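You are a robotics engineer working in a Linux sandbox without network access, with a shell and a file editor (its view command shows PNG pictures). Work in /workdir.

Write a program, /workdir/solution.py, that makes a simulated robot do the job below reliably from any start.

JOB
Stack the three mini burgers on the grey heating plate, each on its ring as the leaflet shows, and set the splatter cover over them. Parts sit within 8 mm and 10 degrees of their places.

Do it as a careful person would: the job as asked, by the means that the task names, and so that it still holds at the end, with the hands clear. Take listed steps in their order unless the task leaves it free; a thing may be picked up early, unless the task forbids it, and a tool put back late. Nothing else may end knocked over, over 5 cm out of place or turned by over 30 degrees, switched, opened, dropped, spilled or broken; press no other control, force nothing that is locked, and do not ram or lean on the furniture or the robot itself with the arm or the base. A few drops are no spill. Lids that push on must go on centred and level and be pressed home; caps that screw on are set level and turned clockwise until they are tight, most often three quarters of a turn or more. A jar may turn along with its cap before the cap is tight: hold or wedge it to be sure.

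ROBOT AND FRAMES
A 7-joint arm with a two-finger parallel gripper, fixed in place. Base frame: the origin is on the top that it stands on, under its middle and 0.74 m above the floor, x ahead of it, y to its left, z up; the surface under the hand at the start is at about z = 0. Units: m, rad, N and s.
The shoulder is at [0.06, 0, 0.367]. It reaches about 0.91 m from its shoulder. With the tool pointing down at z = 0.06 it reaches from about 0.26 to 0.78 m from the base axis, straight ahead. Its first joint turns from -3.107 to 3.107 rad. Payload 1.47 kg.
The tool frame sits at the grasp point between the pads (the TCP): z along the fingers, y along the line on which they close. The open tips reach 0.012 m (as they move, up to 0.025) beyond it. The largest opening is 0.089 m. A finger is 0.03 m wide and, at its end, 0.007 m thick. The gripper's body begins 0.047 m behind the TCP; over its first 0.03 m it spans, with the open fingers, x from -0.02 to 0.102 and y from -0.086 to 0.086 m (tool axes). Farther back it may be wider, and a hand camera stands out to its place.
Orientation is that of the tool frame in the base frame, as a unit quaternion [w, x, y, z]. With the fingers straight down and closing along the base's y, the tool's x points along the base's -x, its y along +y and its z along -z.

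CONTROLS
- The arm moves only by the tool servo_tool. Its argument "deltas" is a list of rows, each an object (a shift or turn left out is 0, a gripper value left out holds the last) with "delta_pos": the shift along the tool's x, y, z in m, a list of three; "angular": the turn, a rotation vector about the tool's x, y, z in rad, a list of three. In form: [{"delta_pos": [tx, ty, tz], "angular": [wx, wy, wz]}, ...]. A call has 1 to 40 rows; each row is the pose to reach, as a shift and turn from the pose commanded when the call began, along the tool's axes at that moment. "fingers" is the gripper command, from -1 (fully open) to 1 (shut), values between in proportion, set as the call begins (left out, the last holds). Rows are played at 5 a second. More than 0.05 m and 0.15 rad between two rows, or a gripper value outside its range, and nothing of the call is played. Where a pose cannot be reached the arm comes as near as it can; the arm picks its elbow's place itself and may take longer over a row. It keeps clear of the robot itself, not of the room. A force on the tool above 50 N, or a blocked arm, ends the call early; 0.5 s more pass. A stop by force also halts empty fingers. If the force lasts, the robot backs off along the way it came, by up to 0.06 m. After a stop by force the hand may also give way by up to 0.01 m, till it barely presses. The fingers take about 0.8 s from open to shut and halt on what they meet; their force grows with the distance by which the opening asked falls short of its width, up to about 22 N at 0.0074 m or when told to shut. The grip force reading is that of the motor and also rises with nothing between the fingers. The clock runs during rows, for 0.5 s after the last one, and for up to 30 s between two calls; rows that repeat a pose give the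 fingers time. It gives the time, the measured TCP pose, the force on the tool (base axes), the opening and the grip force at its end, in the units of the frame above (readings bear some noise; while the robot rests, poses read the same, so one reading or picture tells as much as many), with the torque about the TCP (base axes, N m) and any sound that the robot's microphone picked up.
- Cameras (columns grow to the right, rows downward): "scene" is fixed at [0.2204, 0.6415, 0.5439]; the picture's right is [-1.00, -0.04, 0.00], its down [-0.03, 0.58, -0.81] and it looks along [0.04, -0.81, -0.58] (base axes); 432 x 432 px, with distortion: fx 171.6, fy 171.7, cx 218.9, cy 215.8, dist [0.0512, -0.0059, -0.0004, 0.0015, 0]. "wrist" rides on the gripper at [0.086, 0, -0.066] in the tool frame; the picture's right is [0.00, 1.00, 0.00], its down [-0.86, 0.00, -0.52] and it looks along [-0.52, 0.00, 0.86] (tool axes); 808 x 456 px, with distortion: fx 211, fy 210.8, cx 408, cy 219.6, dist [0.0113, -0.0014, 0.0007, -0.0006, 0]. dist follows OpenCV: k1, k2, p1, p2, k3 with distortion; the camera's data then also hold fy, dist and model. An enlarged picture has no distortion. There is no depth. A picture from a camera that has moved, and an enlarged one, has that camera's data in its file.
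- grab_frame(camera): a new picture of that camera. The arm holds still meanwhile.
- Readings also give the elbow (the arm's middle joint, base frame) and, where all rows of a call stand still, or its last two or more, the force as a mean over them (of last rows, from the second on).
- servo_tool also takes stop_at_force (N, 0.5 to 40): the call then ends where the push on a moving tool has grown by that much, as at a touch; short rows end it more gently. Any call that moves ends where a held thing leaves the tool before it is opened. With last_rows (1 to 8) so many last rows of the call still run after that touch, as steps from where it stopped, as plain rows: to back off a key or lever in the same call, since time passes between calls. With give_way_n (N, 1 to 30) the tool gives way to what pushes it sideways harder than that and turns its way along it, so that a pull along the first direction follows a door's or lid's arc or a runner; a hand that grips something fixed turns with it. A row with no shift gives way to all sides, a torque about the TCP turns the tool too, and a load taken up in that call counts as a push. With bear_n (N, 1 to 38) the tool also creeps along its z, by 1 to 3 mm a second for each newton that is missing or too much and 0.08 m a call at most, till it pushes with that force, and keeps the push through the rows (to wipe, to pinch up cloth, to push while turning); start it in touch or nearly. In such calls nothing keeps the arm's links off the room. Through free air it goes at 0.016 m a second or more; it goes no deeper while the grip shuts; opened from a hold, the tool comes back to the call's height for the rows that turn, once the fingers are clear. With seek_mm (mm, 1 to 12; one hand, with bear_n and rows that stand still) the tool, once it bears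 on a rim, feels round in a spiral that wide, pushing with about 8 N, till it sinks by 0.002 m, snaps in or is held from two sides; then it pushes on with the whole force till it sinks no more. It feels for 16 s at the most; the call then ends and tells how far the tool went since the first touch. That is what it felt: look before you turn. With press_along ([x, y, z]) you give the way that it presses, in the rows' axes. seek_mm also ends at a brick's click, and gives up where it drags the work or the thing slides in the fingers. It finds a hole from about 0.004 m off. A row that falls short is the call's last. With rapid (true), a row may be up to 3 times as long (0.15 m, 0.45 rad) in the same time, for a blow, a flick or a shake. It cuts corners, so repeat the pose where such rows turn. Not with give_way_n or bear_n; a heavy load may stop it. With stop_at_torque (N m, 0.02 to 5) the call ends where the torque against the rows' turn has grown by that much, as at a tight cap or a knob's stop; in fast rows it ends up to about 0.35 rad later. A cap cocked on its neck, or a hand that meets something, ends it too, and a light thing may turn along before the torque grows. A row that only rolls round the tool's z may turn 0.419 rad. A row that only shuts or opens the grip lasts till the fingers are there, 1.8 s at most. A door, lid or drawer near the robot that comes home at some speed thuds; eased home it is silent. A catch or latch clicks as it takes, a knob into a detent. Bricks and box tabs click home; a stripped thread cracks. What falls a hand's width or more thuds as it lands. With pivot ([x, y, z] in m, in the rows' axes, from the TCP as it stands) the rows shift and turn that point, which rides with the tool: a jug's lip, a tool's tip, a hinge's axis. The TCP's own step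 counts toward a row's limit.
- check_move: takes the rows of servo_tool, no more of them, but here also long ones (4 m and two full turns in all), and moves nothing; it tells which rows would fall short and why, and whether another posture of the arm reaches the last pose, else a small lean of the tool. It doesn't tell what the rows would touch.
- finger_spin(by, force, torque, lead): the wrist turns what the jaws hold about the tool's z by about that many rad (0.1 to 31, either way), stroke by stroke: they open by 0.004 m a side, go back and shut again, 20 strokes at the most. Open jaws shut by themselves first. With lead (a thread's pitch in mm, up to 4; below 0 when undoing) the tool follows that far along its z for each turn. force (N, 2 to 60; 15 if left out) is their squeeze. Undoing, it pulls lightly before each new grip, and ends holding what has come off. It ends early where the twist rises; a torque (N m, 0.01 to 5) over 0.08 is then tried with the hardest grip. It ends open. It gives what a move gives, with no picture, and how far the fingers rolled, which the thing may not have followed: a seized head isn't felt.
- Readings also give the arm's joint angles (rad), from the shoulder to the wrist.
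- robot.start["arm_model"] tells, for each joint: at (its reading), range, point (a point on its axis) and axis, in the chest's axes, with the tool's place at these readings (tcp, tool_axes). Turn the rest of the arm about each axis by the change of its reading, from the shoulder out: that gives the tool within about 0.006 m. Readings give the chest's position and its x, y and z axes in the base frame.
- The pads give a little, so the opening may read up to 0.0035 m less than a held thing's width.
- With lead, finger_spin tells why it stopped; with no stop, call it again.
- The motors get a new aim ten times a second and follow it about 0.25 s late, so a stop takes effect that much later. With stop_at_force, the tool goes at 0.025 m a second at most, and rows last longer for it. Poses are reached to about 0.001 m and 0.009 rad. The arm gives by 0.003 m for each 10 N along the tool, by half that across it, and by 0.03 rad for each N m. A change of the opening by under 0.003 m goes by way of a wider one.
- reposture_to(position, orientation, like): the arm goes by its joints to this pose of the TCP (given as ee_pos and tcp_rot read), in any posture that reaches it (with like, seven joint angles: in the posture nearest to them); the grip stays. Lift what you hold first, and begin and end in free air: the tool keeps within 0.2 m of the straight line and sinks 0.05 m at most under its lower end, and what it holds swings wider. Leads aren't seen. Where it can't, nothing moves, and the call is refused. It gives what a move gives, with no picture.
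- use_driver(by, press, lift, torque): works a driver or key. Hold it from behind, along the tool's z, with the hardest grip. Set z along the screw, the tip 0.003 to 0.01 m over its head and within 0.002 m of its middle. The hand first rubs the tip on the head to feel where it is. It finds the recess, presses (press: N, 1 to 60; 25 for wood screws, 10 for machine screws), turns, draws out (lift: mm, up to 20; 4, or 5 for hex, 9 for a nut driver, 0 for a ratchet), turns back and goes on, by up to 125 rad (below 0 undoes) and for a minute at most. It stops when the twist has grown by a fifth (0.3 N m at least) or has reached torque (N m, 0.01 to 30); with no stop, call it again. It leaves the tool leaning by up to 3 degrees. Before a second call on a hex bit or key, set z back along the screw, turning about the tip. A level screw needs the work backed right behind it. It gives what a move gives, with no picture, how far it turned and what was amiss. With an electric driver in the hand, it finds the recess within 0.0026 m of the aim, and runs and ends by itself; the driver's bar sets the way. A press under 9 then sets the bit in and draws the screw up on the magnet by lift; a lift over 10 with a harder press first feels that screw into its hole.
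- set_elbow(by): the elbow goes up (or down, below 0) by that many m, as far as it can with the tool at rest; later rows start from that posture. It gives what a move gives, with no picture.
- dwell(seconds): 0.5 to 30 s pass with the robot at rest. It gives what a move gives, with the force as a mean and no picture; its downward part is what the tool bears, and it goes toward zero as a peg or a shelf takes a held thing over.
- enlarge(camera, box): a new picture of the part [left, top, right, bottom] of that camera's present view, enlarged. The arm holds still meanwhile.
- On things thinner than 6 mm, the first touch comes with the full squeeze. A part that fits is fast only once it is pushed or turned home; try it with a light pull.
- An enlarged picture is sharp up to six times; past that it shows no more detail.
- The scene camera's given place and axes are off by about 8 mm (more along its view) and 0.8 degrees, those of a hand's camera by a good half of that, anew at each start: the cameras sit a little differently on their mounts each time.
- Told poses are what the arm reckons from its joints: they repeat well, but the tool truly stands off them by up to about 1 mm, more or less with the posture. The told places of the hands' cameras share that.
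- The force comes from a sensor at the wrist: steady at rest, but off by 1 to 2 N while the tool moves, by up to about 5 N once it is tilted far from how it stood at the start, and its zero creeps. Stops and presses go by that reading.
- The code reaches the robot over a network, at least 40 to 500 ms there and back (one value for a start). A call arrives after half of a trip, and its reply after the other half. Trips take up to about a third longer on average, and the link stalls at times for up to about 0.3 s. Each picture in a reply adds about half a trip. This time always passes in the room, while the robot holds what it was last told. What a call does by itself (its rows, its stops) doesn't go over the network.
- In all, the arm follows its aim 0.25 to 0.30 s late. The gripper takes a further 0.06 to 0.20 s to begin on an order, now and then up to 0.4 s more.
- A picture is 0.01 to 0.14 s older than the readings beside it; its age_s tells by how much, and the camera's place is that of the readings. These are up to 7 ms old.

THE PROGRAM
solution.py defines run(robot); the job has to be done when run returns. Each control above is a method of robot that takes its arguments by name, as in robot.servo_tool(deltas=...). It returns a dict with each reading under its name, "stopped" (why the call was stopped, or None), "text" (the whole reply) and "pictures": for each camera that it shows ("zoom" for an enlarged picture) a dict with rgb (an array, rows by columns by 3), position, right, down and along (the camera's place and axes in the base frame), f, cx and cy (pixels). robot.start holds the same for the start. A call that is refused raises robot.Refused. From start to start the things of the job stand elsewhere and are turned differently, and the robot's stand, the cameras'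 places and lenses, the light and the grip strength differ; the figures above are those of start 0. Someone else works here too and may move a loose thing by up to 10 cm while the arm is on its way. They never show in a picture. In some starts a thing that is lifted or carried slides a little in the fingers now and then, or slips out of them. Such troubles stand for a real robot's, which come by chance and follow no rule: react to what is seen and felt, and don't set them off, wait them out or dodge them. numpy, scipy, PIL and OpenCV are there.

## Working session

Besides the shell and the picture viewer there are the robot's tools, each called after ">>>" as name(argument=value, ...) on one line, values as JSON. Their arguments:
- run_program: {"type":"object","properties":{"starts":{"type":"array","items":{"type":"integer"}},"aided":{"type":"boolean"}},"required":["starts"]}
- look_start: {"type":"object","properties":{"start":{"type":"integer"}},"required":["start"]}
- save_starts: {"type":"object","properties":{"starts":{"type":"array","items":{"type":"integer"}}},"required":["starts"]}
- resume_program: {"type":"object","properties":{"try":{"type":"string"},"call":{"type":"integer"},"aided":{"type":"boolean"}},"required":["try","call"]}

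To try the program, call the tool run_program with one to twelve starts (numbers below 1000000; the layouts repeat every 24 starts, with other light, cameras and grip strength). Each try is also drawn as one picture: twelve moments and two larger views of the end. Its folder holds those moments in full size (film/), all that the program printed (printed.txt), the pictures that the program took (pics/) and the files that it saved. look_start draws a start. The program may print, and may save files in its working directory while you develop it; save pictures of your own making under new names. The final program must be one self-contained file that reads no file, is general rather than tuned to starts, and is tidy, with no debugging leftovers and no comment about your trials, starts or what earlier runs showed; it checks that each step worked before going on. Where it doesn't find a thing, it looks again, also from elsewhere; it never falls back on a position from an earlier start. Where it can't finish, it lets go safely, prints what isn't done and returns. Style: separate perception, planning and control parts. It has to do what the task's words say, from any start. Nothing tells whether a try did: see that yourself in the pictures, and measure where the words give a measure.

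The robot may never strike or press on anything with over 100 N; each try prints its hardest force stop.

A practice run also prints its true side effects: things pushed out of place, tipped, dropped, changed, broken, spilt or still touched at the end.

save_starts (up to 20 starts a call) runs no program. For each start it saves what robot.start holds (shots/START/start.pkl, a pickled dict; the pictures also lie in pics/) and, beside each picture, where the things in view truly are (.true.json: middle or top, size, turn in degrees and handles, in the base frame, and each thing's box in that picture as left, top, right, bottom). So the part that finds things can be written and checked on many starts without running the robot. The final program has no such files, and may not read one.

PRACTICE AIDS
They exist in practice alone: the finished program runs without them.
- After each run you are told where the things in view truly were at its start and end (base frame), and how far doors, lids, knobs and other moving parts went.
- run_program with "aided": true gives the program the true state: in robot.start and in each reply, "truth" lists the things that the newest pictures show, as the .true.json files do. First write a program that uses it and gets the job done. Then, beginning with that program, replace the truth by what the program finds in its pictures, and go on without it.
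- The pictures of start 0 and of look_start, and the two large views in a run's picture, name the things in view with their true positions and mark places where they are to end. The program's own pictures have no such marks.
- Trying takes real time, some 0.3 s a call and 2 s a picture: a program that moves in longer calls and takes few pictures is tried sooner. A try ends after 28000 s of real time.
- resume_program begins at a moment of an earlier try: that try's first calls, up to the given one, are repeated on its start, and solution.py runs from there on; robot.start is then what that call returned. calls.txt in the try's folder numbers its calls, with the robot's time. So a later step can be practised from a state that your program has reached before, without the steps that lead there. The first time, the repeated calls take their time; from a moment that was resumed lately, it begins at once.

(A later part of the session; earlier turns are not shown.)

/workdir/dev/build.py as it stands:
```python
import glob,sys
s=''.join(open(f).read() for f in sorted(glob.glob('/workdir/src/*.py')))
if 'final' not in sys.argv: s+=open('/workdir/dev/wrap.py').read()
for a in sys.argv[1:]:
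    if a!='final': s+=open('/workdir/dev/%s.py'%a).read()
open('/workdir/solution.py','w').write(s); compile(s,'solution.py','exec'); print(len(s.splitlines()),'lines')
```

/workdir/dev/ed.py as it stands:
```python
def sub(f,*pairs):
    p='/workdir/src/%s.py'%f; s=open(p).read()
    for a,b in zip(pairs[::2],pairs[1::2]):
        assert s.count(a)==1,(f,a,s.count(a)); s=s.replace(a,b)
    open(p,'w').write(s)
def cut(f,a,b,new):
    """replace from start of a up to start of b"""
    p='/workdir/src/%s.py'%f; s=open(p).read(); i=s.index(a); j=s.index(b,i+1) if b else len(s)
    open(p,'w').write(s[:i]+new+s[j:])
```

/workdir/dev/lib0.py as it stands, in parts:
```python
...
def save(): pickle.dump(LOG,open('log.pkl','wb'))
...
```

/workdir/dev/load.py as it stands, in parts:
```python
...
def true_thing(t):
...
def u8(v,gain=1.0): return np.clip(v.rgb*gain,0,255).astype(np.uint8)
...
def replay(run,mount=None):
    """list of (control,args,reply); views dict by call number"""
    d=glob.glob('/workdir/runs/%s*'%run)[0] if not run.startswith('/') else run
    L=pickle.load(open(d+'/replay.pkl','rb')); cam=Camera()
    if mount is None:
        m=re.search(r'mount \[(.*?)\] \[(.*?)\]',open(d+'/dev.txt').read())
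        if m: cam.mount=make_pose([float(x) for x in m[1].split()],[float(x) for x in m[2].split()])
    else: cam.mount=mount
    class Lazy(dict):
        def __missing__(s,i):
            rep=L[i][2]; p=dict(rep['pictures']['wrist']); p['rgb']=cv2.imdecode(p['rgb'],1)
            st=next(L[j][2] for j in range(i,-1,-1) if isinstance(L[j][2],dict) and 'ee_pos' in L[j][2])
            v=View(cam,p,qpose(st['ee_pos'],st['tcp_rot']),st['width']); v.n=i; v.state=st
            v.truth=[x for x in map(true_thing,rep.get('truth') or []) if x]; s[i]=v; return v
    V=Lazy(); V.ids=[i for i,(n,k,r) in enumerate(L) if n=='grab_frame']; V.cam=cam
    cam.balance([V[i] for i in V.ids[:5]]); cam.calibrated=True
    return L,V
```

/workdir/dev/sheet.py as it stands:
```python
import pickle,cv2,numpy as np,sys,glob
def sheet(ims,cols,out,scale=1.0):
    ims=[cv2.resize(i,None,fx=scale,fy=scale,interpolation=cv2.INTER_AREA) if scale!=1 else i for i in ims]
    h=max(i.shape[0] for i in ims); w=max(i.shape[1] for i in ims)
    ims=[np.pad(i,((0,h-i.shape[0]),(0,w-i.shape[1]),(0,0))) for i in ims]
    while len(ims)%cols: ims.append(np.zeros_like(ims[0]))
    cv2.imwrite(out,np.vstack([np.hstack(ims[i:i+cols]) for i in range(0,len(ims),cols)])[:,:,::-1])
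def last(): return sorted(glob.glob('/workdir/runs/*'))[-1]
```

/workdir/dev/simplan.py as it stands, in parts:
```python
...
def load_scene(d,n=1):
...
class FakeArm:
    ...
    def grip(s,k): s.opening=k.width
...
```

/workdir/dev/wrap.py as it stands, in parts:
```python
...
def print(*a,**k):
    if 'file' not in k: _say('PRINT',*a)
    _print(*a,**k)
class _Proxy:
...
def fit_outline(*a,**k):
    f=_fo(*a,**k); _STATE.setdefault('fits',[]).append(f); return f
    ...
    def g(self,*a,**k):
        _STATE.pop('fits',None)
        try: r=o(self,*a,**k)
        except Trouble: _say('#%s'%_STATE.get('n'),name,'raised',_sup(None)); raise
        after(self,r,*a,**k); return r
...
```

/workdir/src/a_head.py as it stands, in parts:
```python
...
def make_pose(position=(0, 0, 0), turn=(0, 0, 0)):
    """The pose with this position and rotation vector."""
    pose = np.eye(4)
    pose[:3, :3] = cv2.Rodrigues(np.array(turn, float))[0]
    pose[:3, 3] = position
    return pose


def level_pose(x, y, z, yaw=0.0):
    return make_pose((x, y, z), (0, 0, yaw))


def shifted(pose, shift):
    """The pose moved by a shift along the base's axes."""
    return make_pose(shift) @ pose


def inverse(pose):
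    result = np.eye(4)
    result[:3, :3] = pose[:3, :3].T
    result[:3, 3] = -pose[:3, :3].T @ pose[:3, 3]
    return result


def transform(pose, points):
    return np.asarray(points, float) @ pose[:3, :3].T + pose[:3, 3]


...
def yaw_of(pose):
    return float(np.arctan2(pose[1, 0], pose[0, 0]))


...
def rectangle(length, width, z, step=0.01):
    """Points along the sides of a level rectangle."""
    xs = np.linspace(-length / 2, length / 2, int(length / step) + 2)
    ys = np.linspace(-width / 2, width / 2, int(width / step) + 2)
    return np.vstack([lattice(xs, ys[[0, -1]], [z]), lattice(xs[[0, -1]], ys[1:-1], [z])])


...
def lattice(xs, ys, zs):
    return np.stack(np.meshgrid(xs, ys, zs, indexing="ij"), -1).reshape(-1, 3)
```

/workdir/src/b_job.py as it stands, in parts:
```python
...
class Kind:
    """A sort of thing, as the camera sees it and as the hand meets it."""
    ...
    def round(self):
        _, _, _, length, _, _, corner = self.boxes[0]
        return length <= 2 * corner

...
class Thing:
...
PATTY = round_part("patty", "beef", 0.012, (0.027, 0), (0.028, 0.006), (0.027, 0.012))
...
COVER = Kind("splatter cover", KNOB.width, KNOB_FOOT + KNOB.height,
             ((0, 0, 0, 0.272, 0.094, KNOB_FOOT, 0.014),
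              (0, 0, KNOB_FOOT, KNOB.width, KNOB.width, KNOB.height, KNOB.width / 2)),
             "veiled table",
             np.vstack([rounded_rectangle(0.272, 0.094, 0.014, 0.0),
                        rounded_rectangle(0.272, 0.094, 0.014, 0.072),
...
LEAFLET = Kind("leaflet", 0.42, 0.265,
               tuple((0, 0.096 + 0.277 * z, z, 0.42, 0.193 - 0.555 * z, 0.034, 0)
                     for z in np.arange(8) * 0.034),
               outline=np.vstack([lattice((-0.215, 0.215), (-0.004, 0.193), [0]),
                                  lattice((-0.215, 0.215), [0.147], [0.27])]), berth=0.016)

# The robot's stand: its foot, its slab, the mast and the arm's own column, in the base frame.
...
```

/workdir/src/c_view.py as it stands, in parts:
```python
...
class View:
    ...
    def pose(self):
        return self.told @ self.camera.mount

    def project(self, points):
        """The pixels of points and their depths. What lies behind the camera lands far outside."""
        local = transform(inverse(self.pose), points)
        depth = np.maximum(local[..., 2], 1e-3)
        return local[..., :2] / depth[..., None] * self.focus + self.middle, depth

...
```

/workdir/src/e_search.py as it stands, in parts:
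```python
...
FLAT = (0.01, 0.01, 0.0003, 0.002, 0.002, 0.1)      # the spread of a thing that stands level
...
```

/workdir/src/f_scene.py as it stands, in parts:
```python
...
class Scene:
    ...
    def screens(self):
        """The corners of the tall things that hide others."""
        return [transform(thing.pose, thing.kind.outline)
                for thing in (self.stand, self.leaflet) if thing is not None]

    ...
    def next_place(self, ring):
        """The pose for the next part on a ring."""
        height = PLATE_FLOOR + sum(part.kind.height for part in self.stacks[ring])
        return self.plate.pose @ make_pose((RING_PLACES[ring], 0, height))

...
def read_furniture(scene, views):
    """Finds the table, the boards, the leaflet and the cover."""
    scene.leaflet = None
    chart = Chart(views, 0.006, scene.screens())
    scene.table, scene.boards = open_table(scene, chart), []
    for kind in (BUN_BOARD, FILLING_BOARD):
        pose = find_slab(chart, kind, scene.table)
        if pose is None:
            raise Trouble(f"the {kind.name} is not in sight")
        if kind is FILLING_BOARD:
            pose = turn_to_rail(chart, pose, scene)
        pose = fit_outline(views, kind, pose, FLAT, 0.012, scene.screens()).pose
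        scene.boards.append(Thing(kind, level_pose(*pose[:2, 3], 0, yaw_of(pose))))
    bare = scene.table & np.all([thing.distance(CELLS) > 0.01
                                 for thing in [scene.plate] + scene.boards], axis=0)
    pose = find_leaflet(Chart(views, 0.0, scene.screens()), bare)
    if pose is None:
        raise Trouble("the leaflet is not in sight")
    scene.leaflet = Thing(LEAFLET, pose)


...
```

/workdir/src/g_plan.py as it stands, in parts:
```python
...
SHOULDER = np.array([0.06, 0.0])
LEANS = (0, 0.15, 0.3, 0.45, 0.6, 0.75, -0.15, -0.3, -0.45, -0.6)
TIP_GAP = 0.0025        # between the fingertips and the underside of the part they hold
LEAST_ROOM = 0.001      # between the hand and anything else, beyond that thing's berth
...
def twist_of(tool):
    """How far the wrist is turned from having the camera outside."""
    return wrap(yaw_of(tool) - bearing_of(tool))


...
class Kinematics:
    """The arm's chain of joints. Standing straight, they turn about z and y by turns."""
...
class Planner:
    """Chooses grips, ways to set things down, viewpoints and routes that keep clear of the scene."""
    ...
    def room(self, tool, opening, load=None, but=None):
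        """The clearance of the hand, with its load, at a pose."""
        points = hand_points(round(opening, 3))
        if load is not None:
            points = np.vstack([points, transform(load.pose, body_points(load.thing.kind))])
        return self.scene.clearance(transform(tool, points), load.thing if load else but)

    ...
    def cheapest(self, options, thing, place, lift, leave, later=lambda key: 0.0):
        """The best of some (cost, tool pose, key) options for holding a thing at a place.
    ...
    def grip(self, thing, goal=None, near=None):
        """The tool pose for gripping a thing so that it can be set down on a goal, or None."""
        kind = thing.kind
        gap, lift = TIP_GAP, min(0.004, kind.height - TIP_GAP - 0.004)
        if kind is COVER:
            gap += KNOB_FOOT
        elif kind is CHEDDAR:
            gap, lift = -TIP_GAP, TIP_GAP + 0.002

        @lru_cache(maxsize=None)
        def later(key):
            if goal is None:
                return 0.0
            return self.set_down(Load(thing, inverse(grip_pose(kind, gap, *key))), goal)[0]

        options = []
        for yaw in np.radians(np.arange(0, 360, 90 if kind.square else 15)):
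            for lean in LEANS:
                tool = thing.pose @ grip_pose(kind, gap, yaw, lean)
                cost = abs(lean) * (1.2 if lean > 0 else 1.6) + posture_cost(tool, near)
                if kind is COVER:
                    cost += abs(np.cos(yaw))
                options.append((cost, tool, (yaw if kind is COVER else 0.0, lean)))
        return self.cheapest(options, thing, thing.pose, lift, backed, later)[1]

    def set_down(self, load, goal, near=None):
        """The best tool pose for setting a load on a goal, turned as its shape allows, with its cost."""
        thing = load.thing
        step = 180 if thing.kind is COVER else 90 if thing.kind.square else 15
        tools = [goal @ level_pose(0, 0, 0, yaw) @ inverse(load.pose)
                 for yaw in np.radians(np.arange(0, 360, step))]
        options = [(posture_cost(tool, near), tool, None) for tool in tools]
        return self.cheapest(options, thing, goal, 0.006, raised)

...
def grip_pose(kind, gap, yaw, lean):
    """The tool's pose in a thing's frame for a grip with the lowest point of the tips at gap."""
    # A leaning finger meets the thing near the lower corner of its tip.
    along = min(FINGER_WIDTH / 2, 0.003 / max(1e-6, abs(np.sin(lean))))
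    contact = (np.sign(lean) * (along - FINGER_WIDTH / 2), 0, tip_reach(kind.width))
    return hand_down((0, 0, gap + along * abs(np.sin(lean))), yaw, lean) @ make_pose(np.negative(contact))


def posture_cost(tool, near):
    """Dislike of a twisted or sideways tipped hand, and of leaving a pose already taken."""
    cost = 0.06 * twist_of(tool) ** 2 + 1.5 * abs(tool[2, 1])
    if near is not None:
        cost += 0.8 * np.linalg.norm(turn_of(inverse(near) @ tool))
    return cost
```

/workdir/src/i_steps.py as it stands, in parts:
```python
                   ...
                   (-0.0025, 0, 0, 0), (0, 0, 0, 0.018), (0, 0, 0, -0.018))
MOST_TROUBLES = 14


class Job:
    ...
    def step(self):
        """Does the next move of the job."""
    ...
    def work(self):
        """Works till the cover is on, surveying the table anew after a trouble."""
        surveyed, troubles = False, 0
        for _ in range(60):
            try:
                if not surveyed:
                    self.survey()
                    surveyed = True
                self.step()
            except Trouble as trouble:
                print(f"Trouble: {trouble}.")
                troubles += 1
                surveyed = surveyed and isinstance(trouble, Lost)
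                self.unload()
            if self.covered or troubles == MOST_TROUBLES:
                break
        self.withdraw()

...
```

View /workdir/runs/018_start1/film.png

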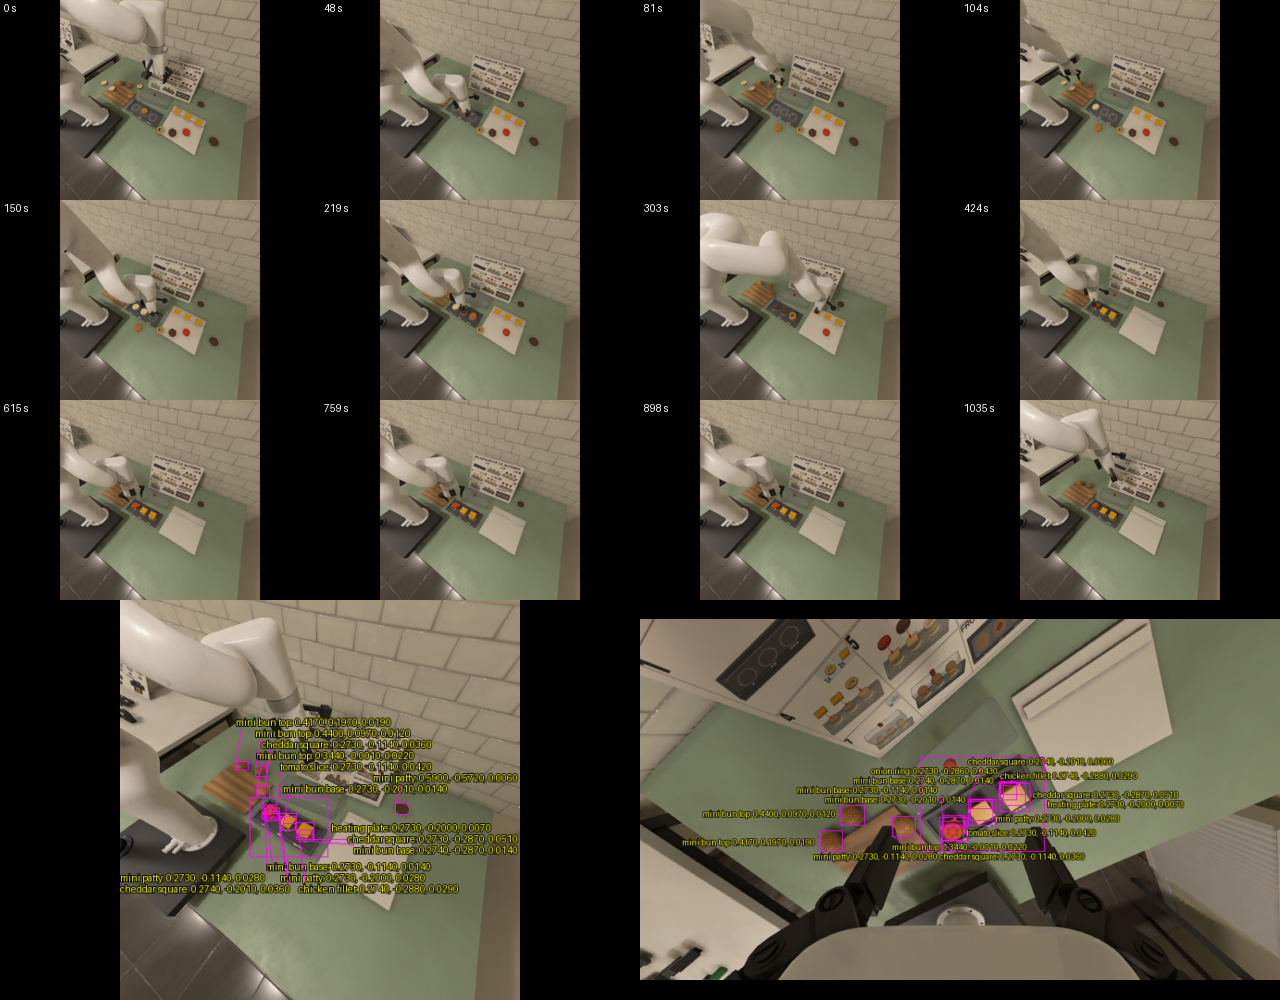

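```bash
cd /workdir && cat > /tmp/t2.py <<'EOF'
exec(open('/workdir/dev/simplan.py').read())
for d in sorted(glob.glob('/workdir/runs/01*')):
    if not os.path.exists(d+'/scene1.pkl') or not os.path.exists(d+'/replay.pkl'): continue
    sc=load_scene(d,1); L=pickle.load(open(d+'/replay.pkl','rb')); T=None
    for n,k,r in L:
        if isinstance(r,dict):
            for t in r.get('truth') or []:
                if t['name']=='leaflet': T=t
    if sc.leaflet is None: continue
    s='%s est %s %.1f'%(os.path.basename(d),sc.leaflet.pose[:2,3].round(3),np.degrees(yaw_of(sc.leaflet.pose)))
    if T:
        tt=true_thing(T); e=inverse(tt.pose)@sc.leaflet.pose
        s+=' true %s %s size %s err %s %.1f'%(T['centre'],T['yaw'],T['size'],(e[:2,3]*1000).round(0),np.degrees(yaw_of(e)))
    print(s)
EOF
python /tmp/t2.py
```

```text
010_start3 est [0.548 0.112] -90.0
011_start25 est [ 0.532 -0.276] -84.0
011_start30 est [ 0.52  -0.048] -99.0
011_start32 est [ 0.56 -0.16] -96.0
011_start33 est [ 0.524 -0.312] -81.0
011_start35 est [0.464 0.308] -45.0
012_start26 est [ 0.552 -0.108] -87.0
012_start28 est [ 0.56  -0.084] -87.0
012_start29 est [ 0.556 -0.232] -90.0
012_start36 est [ 0.54  -0.264] -96.0
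012_start37 est [0.572 0.02 ] -93.0
012_start38 est [0.544 0.048] -96.0
012_start39 est [0.572 0.184] -90.0
012_start40 est [0.568 0.036] -93.0
012_start41 est [ 0.568 -0.22 ] -90.0
012_start42 est [0.544 0.168] -81.0
012_start43 est [ 0.544 -0.112] -99.0
012_start45 est [ 0.548 -0.16 ] -90.0
015_start22 est [0.536 0.24 ] -96.0
016_start17 est [ 0.568 -0.22 ] -90.0
016_start22 est [0.536 0.24 ] -96.0
017_start0 est [ 0.548 -0.136] -93.0 true [0.643, -0.142, 0.133] -94.0 size [0.42, 0.193, 0.265] err [1. 1.] 1.0
017_start3 est [0.548 0.112] -90.0
018_start0 est [ 0.548 -0.136] -93.0 true [0.643, -0.142, 0.133] -94.0 size [0.42, 0.193, 0.265] err [1. 1.] 1.0
018_start1 est [ 0.532 -0.276] -87.0
018_start17 est [ 0.568 -0.22 ] -90.0
018_start7 est [0.512 0.3  ] -45.0
```

```bash
cd /workdir && ls shots | tr '\n' ' '; cat > /tmp/t3.py <<'EOF'
import json,glob
for s in range(24):
    for f in glob.glob('/workdir/shots/%d/pics/*.true.json'%s):
        T=json.load(open(f)); T=T if isinstance(T,list) else T.get('things',T)
        for t in T:
            if t['name'] in('leaflet',): print(s,f.split('/')[-1],t['centre'],t['yaw'])
EOF
python /tmp/t3.py
cat > /tmp/t4.py <<'EOF'
exec(open('/workdir/dev/simplan.py').read())
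L,V=replay('018_start1'); sc=load_scene('/workdir/runs/018_start1',1)
ims=[]
for i in V.ids[:5]:
    v=V[i]; im=u8(v,1.2).copy()
    P=transform(sc.leaflet.pose,np.array([(-.21,0,0),(.21,0,0),(.21,.147,.265),(-.21,.147,.265),(-.21,0,0),(-.21,.193,0),(-.21,.147,.265),(.21,.147,.265),(.21,.193,0),(.21,0,0)]))
    uv,d=v.project(P)
    if d.min()>.02: cv2.polylines(im,[np.clip(uv,-1e4,1e4).astype(np.int32)],False,(255,0,255),1)
    ims.append(im)
from PIL import Image
Image.fromarray(np.vstack([np.hstack(ims[0:2]),np.hstack(ims[2:4])])).save('/tmp/a.png')
EOF
python /tmp/t4.py
```

```text
0 1 10 11 12 13 14 15 16 17 18 19 2 20 21 22 23 3 4 5 6 7 8 9 
```

View /tmp/a.png

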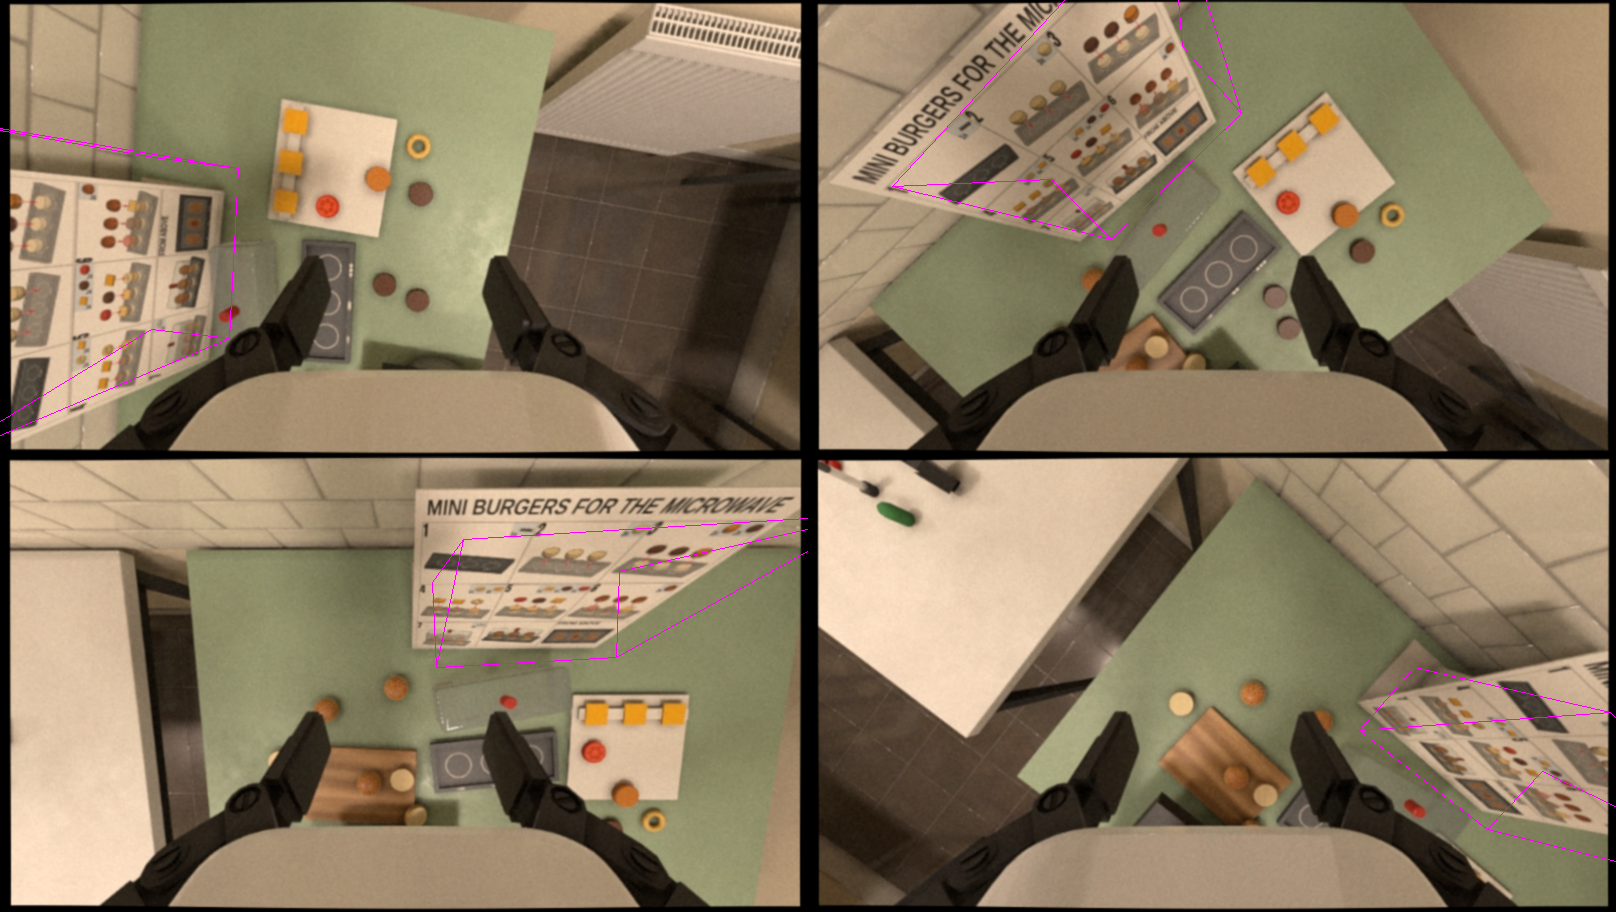

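```bash
cd /workdir && sed -i "s|d=glob.glob('/workdir/runs/%s\*'%run)\[0\]|d=sorted(glob.glob('/workdir/runs/%s*'%run))[0]|" dev/load.py && grep -n "sorted(glob.glob('/workdir/runs" dev/load.py && python /tmp/t4.py
```

```text
40:    d=sorted(glob.glob('/workdir/runs/%s*'%run))[0] if not run.startswith('/') else run
```

View /tmp/a.png

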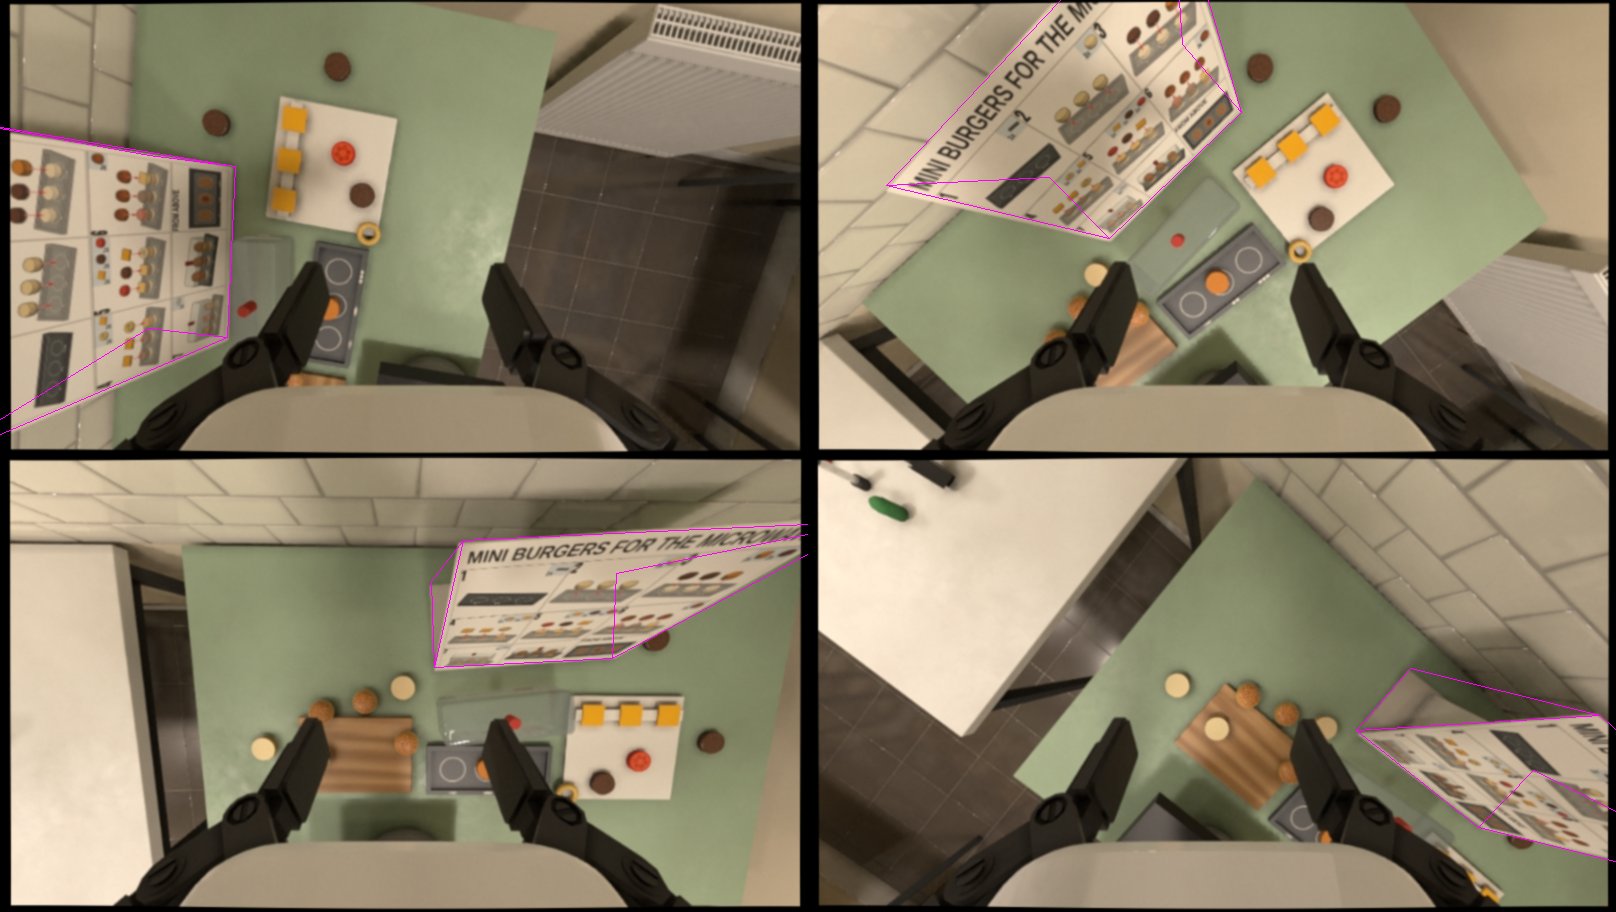

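```bash
cd /workdir && cat > /tmp/t5.py <<'EOF'
exec(open('/workdir/dev/simplan.py').read())
slant=np.arctan2(.265,.147); n=np.hypot(.265,.147)
PAGE=Kind("page",0.42,0.265,LEAFLET.boxes,"white",transform(make_pose((0,.147/2,.265/2),(slant,0,0)),rectangle(.42,n,0)),akin=("crumb","grey","wood"))
rows=[]
for d in sorted(glob.glob('/workdir/runs/01*')):
    if not os.path.exists(d+'/scene1.pkl') or not os.path.exists(d+'/replay.pkl'): continue
    sc=load_scene(d,1)
    if sc.leaflet is None: continue
    L,V=replay(d); vs=[V[i] for i in V.ids[:5]]
    t0=time.time(); f=fit_outline(vs,PAGE,sc.leaflet.pose,FLAT,0.012,sc.screens()[:1]); e=inverse(f.pose)@sc.leaflet.pose
    c=transform(f.pose,(0,.096,0))
    rows.append((int(d.split('start')[1])%24,'%s centre %s yaw %.1f sup %.2f sight %.2f rough err %s %.1f  %.1fs'%(os.path.basename(d),c[:2].round(4),np.degrees(yaw_of(f.pose)),f.support,f.sight,(e[:2,3]*1000).round(0),np.degrees(yaw_of(e)),time.time()-t0)))
for r in sorted(rows): print(*r)
EOF
python /tmp/t5.py
```

```text
0 017_start0 centre [ 0.6443 -0.1417] yaw -93.8 sup 0.71 sight 0.58 rough err [ 1. -1.] 0.8  0.1s
0 018_start0 centre [ 0.6444 -0.1418] yaw -93.8 sup 0.72 sight 0.59 rough err [ 1. -1.] 0.8  0.1s
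1 011_start25 centre [ 0.628  -0.2658] yaw -85.9 sup 0.55 sight 0.40 rough err [ 3. -0.] 1.9  0.1s
1 018_start1 centre [ 0.6267 -0.2679] yaw -85.7 sup 0.66 sight 0.57 rough err [1. 1.] -1.3  0.1s
2 012_start26 centre [ 0.6477 -0.1049] yaw -87.1 sup 0.59 sight 0.62 rough err [-2.  0.] 0.1  0.1s
3 010_start3 centre [0.6457 0.1091] yaw -90.1 sup 0.63 sight 0.56 rough err [-3. -2.] 0.1  0.1s
3 017_start3 centre [0.6449 0.1097] yaw -89.9 sup 0.63 sight 0.62 rough err [-2. -1.] -0.1  0.1s
4 012_start28 centre [ 0.6566 -0.082 ] yaw -87.8 sup 0.69 sight 0.61 rough err [-2. -1.] 0.8  0.1s
5 012_start29 centre [ 0.6556 -0.231 ] yaw -90.8 sup 0.86 sight 0.58 rough err [ 2. -4.] 0.8  0.1s
6 011_start30 centre [ 0.616  -0.0629] yaw -97.6 sup 0.68 sight 0.52 rough err [-2. -1.] -1.4  0.1s
7 018_start7 centre [0.5792 0.366 ] yaw -44.9 sup 0.64 sight 0.53 rough err [-1.  2.] -0.1  0.1s
8 011_start32 centre [ 0.6583 -0.1751] yaw -95.6 sup 0.58 sight 0.45 rough err [-5. -3.] -0.4  0.1s
9 011_start33 centre [ 0.6184 -0.2961] yaw -81.3 sup 0.62 sight 0.40 rough err [1. 0.] 0.3  0.1s
11 011_start35 centre [0.5298 0.3772] yaw -44.2 sup 0.67 sight 0.56 rough err [1. 0.] -0.8  0.1s
12 012_start36 centre [ 0.6365 -0.2717] yaw -96.5 sup 0.86 sight 0.54 rough err [ 3. -1.] 0.5  0.1s
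13 012_start37 centre [0.6701 0.0172] yaw -91.1 sup 0.72 sight 0.58 rough err [-1. -2.] -1.9  0.1s
14 012_start38 centre [0.6419 0.0423] yaw -94.7 sup 0.77 sight 0.62 rough err [ 2. -2.] -1.3  0.1s
15 012_start39 centre [0.6675 0.1833] yaw -89.1 sup 0.83 sight 0.61 rough err [-2.  1.] -0.9  0.1s
16 012_start40 centre [0.6649 0.0294] yaw -92.6 sup 0.78 sight 0.60 rough err [-2. -1.] -0.4  0.1s
17 012_start41 centre [ 0.6625 -0.2198] yaw -90.0 sup 0.76 sight 0.57 rough err [0. 1.] 0.0  0.1s
17 016_start17 centre [ 0.6632 -0.2189] yaw -89.9 sup 0.81 sight 0.56 rough err [1. 1.] -0.1  0.1s
17 018_start17 centre [ 0.6634 -0.2188] yaw -90.0 sup 0.80 sight 0.56 rough err [1. 1.] -0.0  0.1s
18 012_start42 centre [0.6369 0.1828] yaw -81.5 sup 0.77 sight 0.59 rough err [1. 2.] 0.5  0.1s
19 012_start43 centre [ 0.6403 -0.1279] yaw -98.9 sup 0.76 sight 0.59 rough err [-1. -2.] -0.1  0.1s
21 012_start45 centre [ 0.646  -0.1594] yaw -88.3 sup 0.67 sight 0.59 rough err [-2. -2.] -1.7  0.1s
22 015_start22 centre [0.6307 0.2222] yaw -94.6 sup 0.68 sight 0.55 rough err [-10.   0.] -1.4  0.1s
22 016_start22 centre [0.6312 0.2223] yaw -94.6 sup 0.67 sight 0.56 rough err [-10.  -0.] -1.4  0.1s
```

```bash
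cd /workdir && for s in 0 1 7 17; do stat -c '%y %n' runs/018_start$s/scene1.pkl runs/018_start$s/replay.pkl | cut -c12-19,36-; grep cpu runs/018_start$s/dev.txt; grep -c grab_frame runs/018_start$s/calls.txt; done; du -sh runs; df -h /workdir | tail -1
cat > /tmp/e3.py <<'EOF'
exec(open('/workdir/dev/ed.py').read())
sub('b_job','''                                  lattice((-0.215, 0.215), [0.147], [0.27])]), berth=0.016)
''','''                                  lattice((-0.215, 0.215), [0.147], [0.27])]), berth=0.008)
PAGE = Kind("leaflet's page", LEAFLET.width, LEAFLET.height, LEAFLET.boxes, "white",
            transform(make_pose((0, 0.0735, 0.1325), (1.0643, 0, 0)), rectangle(0.42, 0.303, 0)),
            akin=("crumb", "grey", "wood"))
''')
sub('f_scene','''    scene.leaflet = Thing(LEAFLET, pose)
''','''    scene.leaflet = Thing(LEAFLET, fit_outline(views, PAGE, pose, FLAT, 0.012, scene.screens()).pose)
''')
cut('g_plan','''        options = []
        for yaw in np.radians(np.arange(0, 360, 90 if kind.square else 15)):''','    def set_down(self','''        for step, leans in GRIP_GRIDS:
            options = []
            for yaw, lean in itertools.product(np.radians(np.arange(0, 360, 90 if kind.square else step)),
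                                               leans):
                tool = thing.pose @ grip_pose(kind, gap, yaw, lean)
                cost = abs(lean) * (1.2 if lean > 0 else 1.6) + posture_cost(tool, near)
                if kind is COVER:
                    cost += abs(np.cos(yaw))
                options.append((cost, tool, (yaw if kind is COVER else 0.0, lean)))
            tool = self.cheapest(options, thing, thing.pose, lift, backed, later)[1]
            if tool is not None:
                return tool
        return None

''')
sub('g_plan','''LEANS = (0, 0.15, 0.3, 0.45, 0.6, 0.75, -0.15, -0.3, -0.45, -0.6)
''','''# The turns (in degrees) and leans of the hand that are tried for a grip: coarsely, then finely.
GRIP_GRIDS = ((15, np.arange(-4, 6) * 0.15), (6, np.arange(-9, 13) * 0.075))
''')
EOF
python /tmp/e3.py; python - <<'EOF'
import numpy as np
print(np.arctan2(.265,.147),np.hypot(.265,.147))
EOF
cat > /tmp/t6.py <<'EOF'
exec(open('/workdir/dev/simplan.py').read())
R=type('R',(),{'start':pickle.load(open('/workdir/shots/0/start.pkl','rb'))})
sc=load_scene('/workdir/runs/018_start1',1); sc.leaflet.pose=level_pose(.6267,-.2679,0,np.radians(-85.7))@make_pose((0,-.096,0))
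K=Kinematics(R.start); P=Planner(K,sc)
p=[p for p in sc.loose if p.kind is PATTY and p.pose[0,3]>.5][0]
for dx,dy in ((0,0),(0,.01),(0,.02),(.03,0),(.06,0),(0,.04),(.06,-.06),(.08,-.1)):
    q=Thing(PATTY,shifted(p.pose,(dx,dy,0))); sc.loose.remove(p); sc.loose.append(q)
    t0=time.time(); g=P.grip(q,sc.next_place(1)); 
    print(dx,dy,'r %.3f'%np.linalg.norm(q.pose[:2,3]-SHOULDER),None if g is None else 'twist %.2f lean %.2f room %.4f'%(twist_of(g),np.arcsin(g[2,0]),P.room(g,.072,but=q)),'%.1fs'%(time.time()-t0))
    sc.loose.remove(q); sc.loose.append(p)
EOF
python /tmp/t6.py
```

```text
21:17:49 runs/018_start0/scene1.pkl
21:29:34 runs/018_start0/replay.pkl
 480.7 cpu 66.089194216
76
21:17:48 runs/018_start1/scene1.pkl
21:43:57 runs/018_start1/replay.pkl
1034.6 cpu 305.955366496
176
21:17:43 runs/018_start7/scene1.pkl
21:28:55 runs/018_start7/replay.pkl
 469.7 cpu 44.219659538
80
21:17:49 runs/018_start17/scene1.pkl
21:32:18 runs/018_start17/replay.pkl
 593.8 cpu 72.230850171
87
1.6G	runs
/dev/vda        252G  3.1G   79G   4% /
1.0643388479557832 0.3030412513173743
0 0 r 0.780 None 5.0s
0 0.01 r 0.773 None 5.1s
0 0.02 r 0.765 None 4.9s
0.03 0 r 0.801 None 5.1s
0.06 0 r 0.822 None 5.0s
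0 0.04 r 0.751 None 4.9s
0.06 -0.06 r 0.865 None 5.0s
0.08 -0.1 r 0.908 None 4.9s
```

```bash
cd /workdir && sed -i 's/^K=Kinematics(R.start); P=Planner(K,sc)/sc.loose=[p for p in sc.loose if not sc.lies_on_plate(p)]; K=Kinematics(R.start); P=Planner(K,sc)/' /tmp/t6.py && python /tmp/t6.py
```

```text
0 0 r 0.780 twist 0.83 lean 0.60 room 0.0055 2.7s
0 0.01 r 0.773 twist 0.82 lean 0.60 room 0.0014 2.5s
0 0.02 r 0.765 twist 1.08 lean 0.75 room 0.0051 2.4s
0.03 0 r 0.801 twist 0.80 lean 0.90 room 0.0013 11.4s
0.06 0 r 0.822 None 10.8s
0 0.04 r 0.751 None 9.5s
0.06 -0.06 r 0.865 None 9.7s
0.08 -0.1 r 0.908 None 8.3s
```

```bash
cd /workdir && cat > /tmp/e4.py <<'EOF'
exec(open('/workdir/dev/ed.py').read())
sub('i_steps','MOST_TROUBLES = 14\n','MOST_MOVES, MOST_TROUBLES_IN_A_ROW = 60, 7\n',
'        for _ in range(60):\n','        for _ in range(MOST_MOVES):\n',
'''                self.step()
            except''','''                self.step()
                troubles = 0
            except''',
'troubles == MOST_TROUBLES:','troubles == MOST_TROUBLES_IN_A_ROW:')
EOF
python /tmp/e4.py && python dev/build.py
```

```text
1932 lines
```

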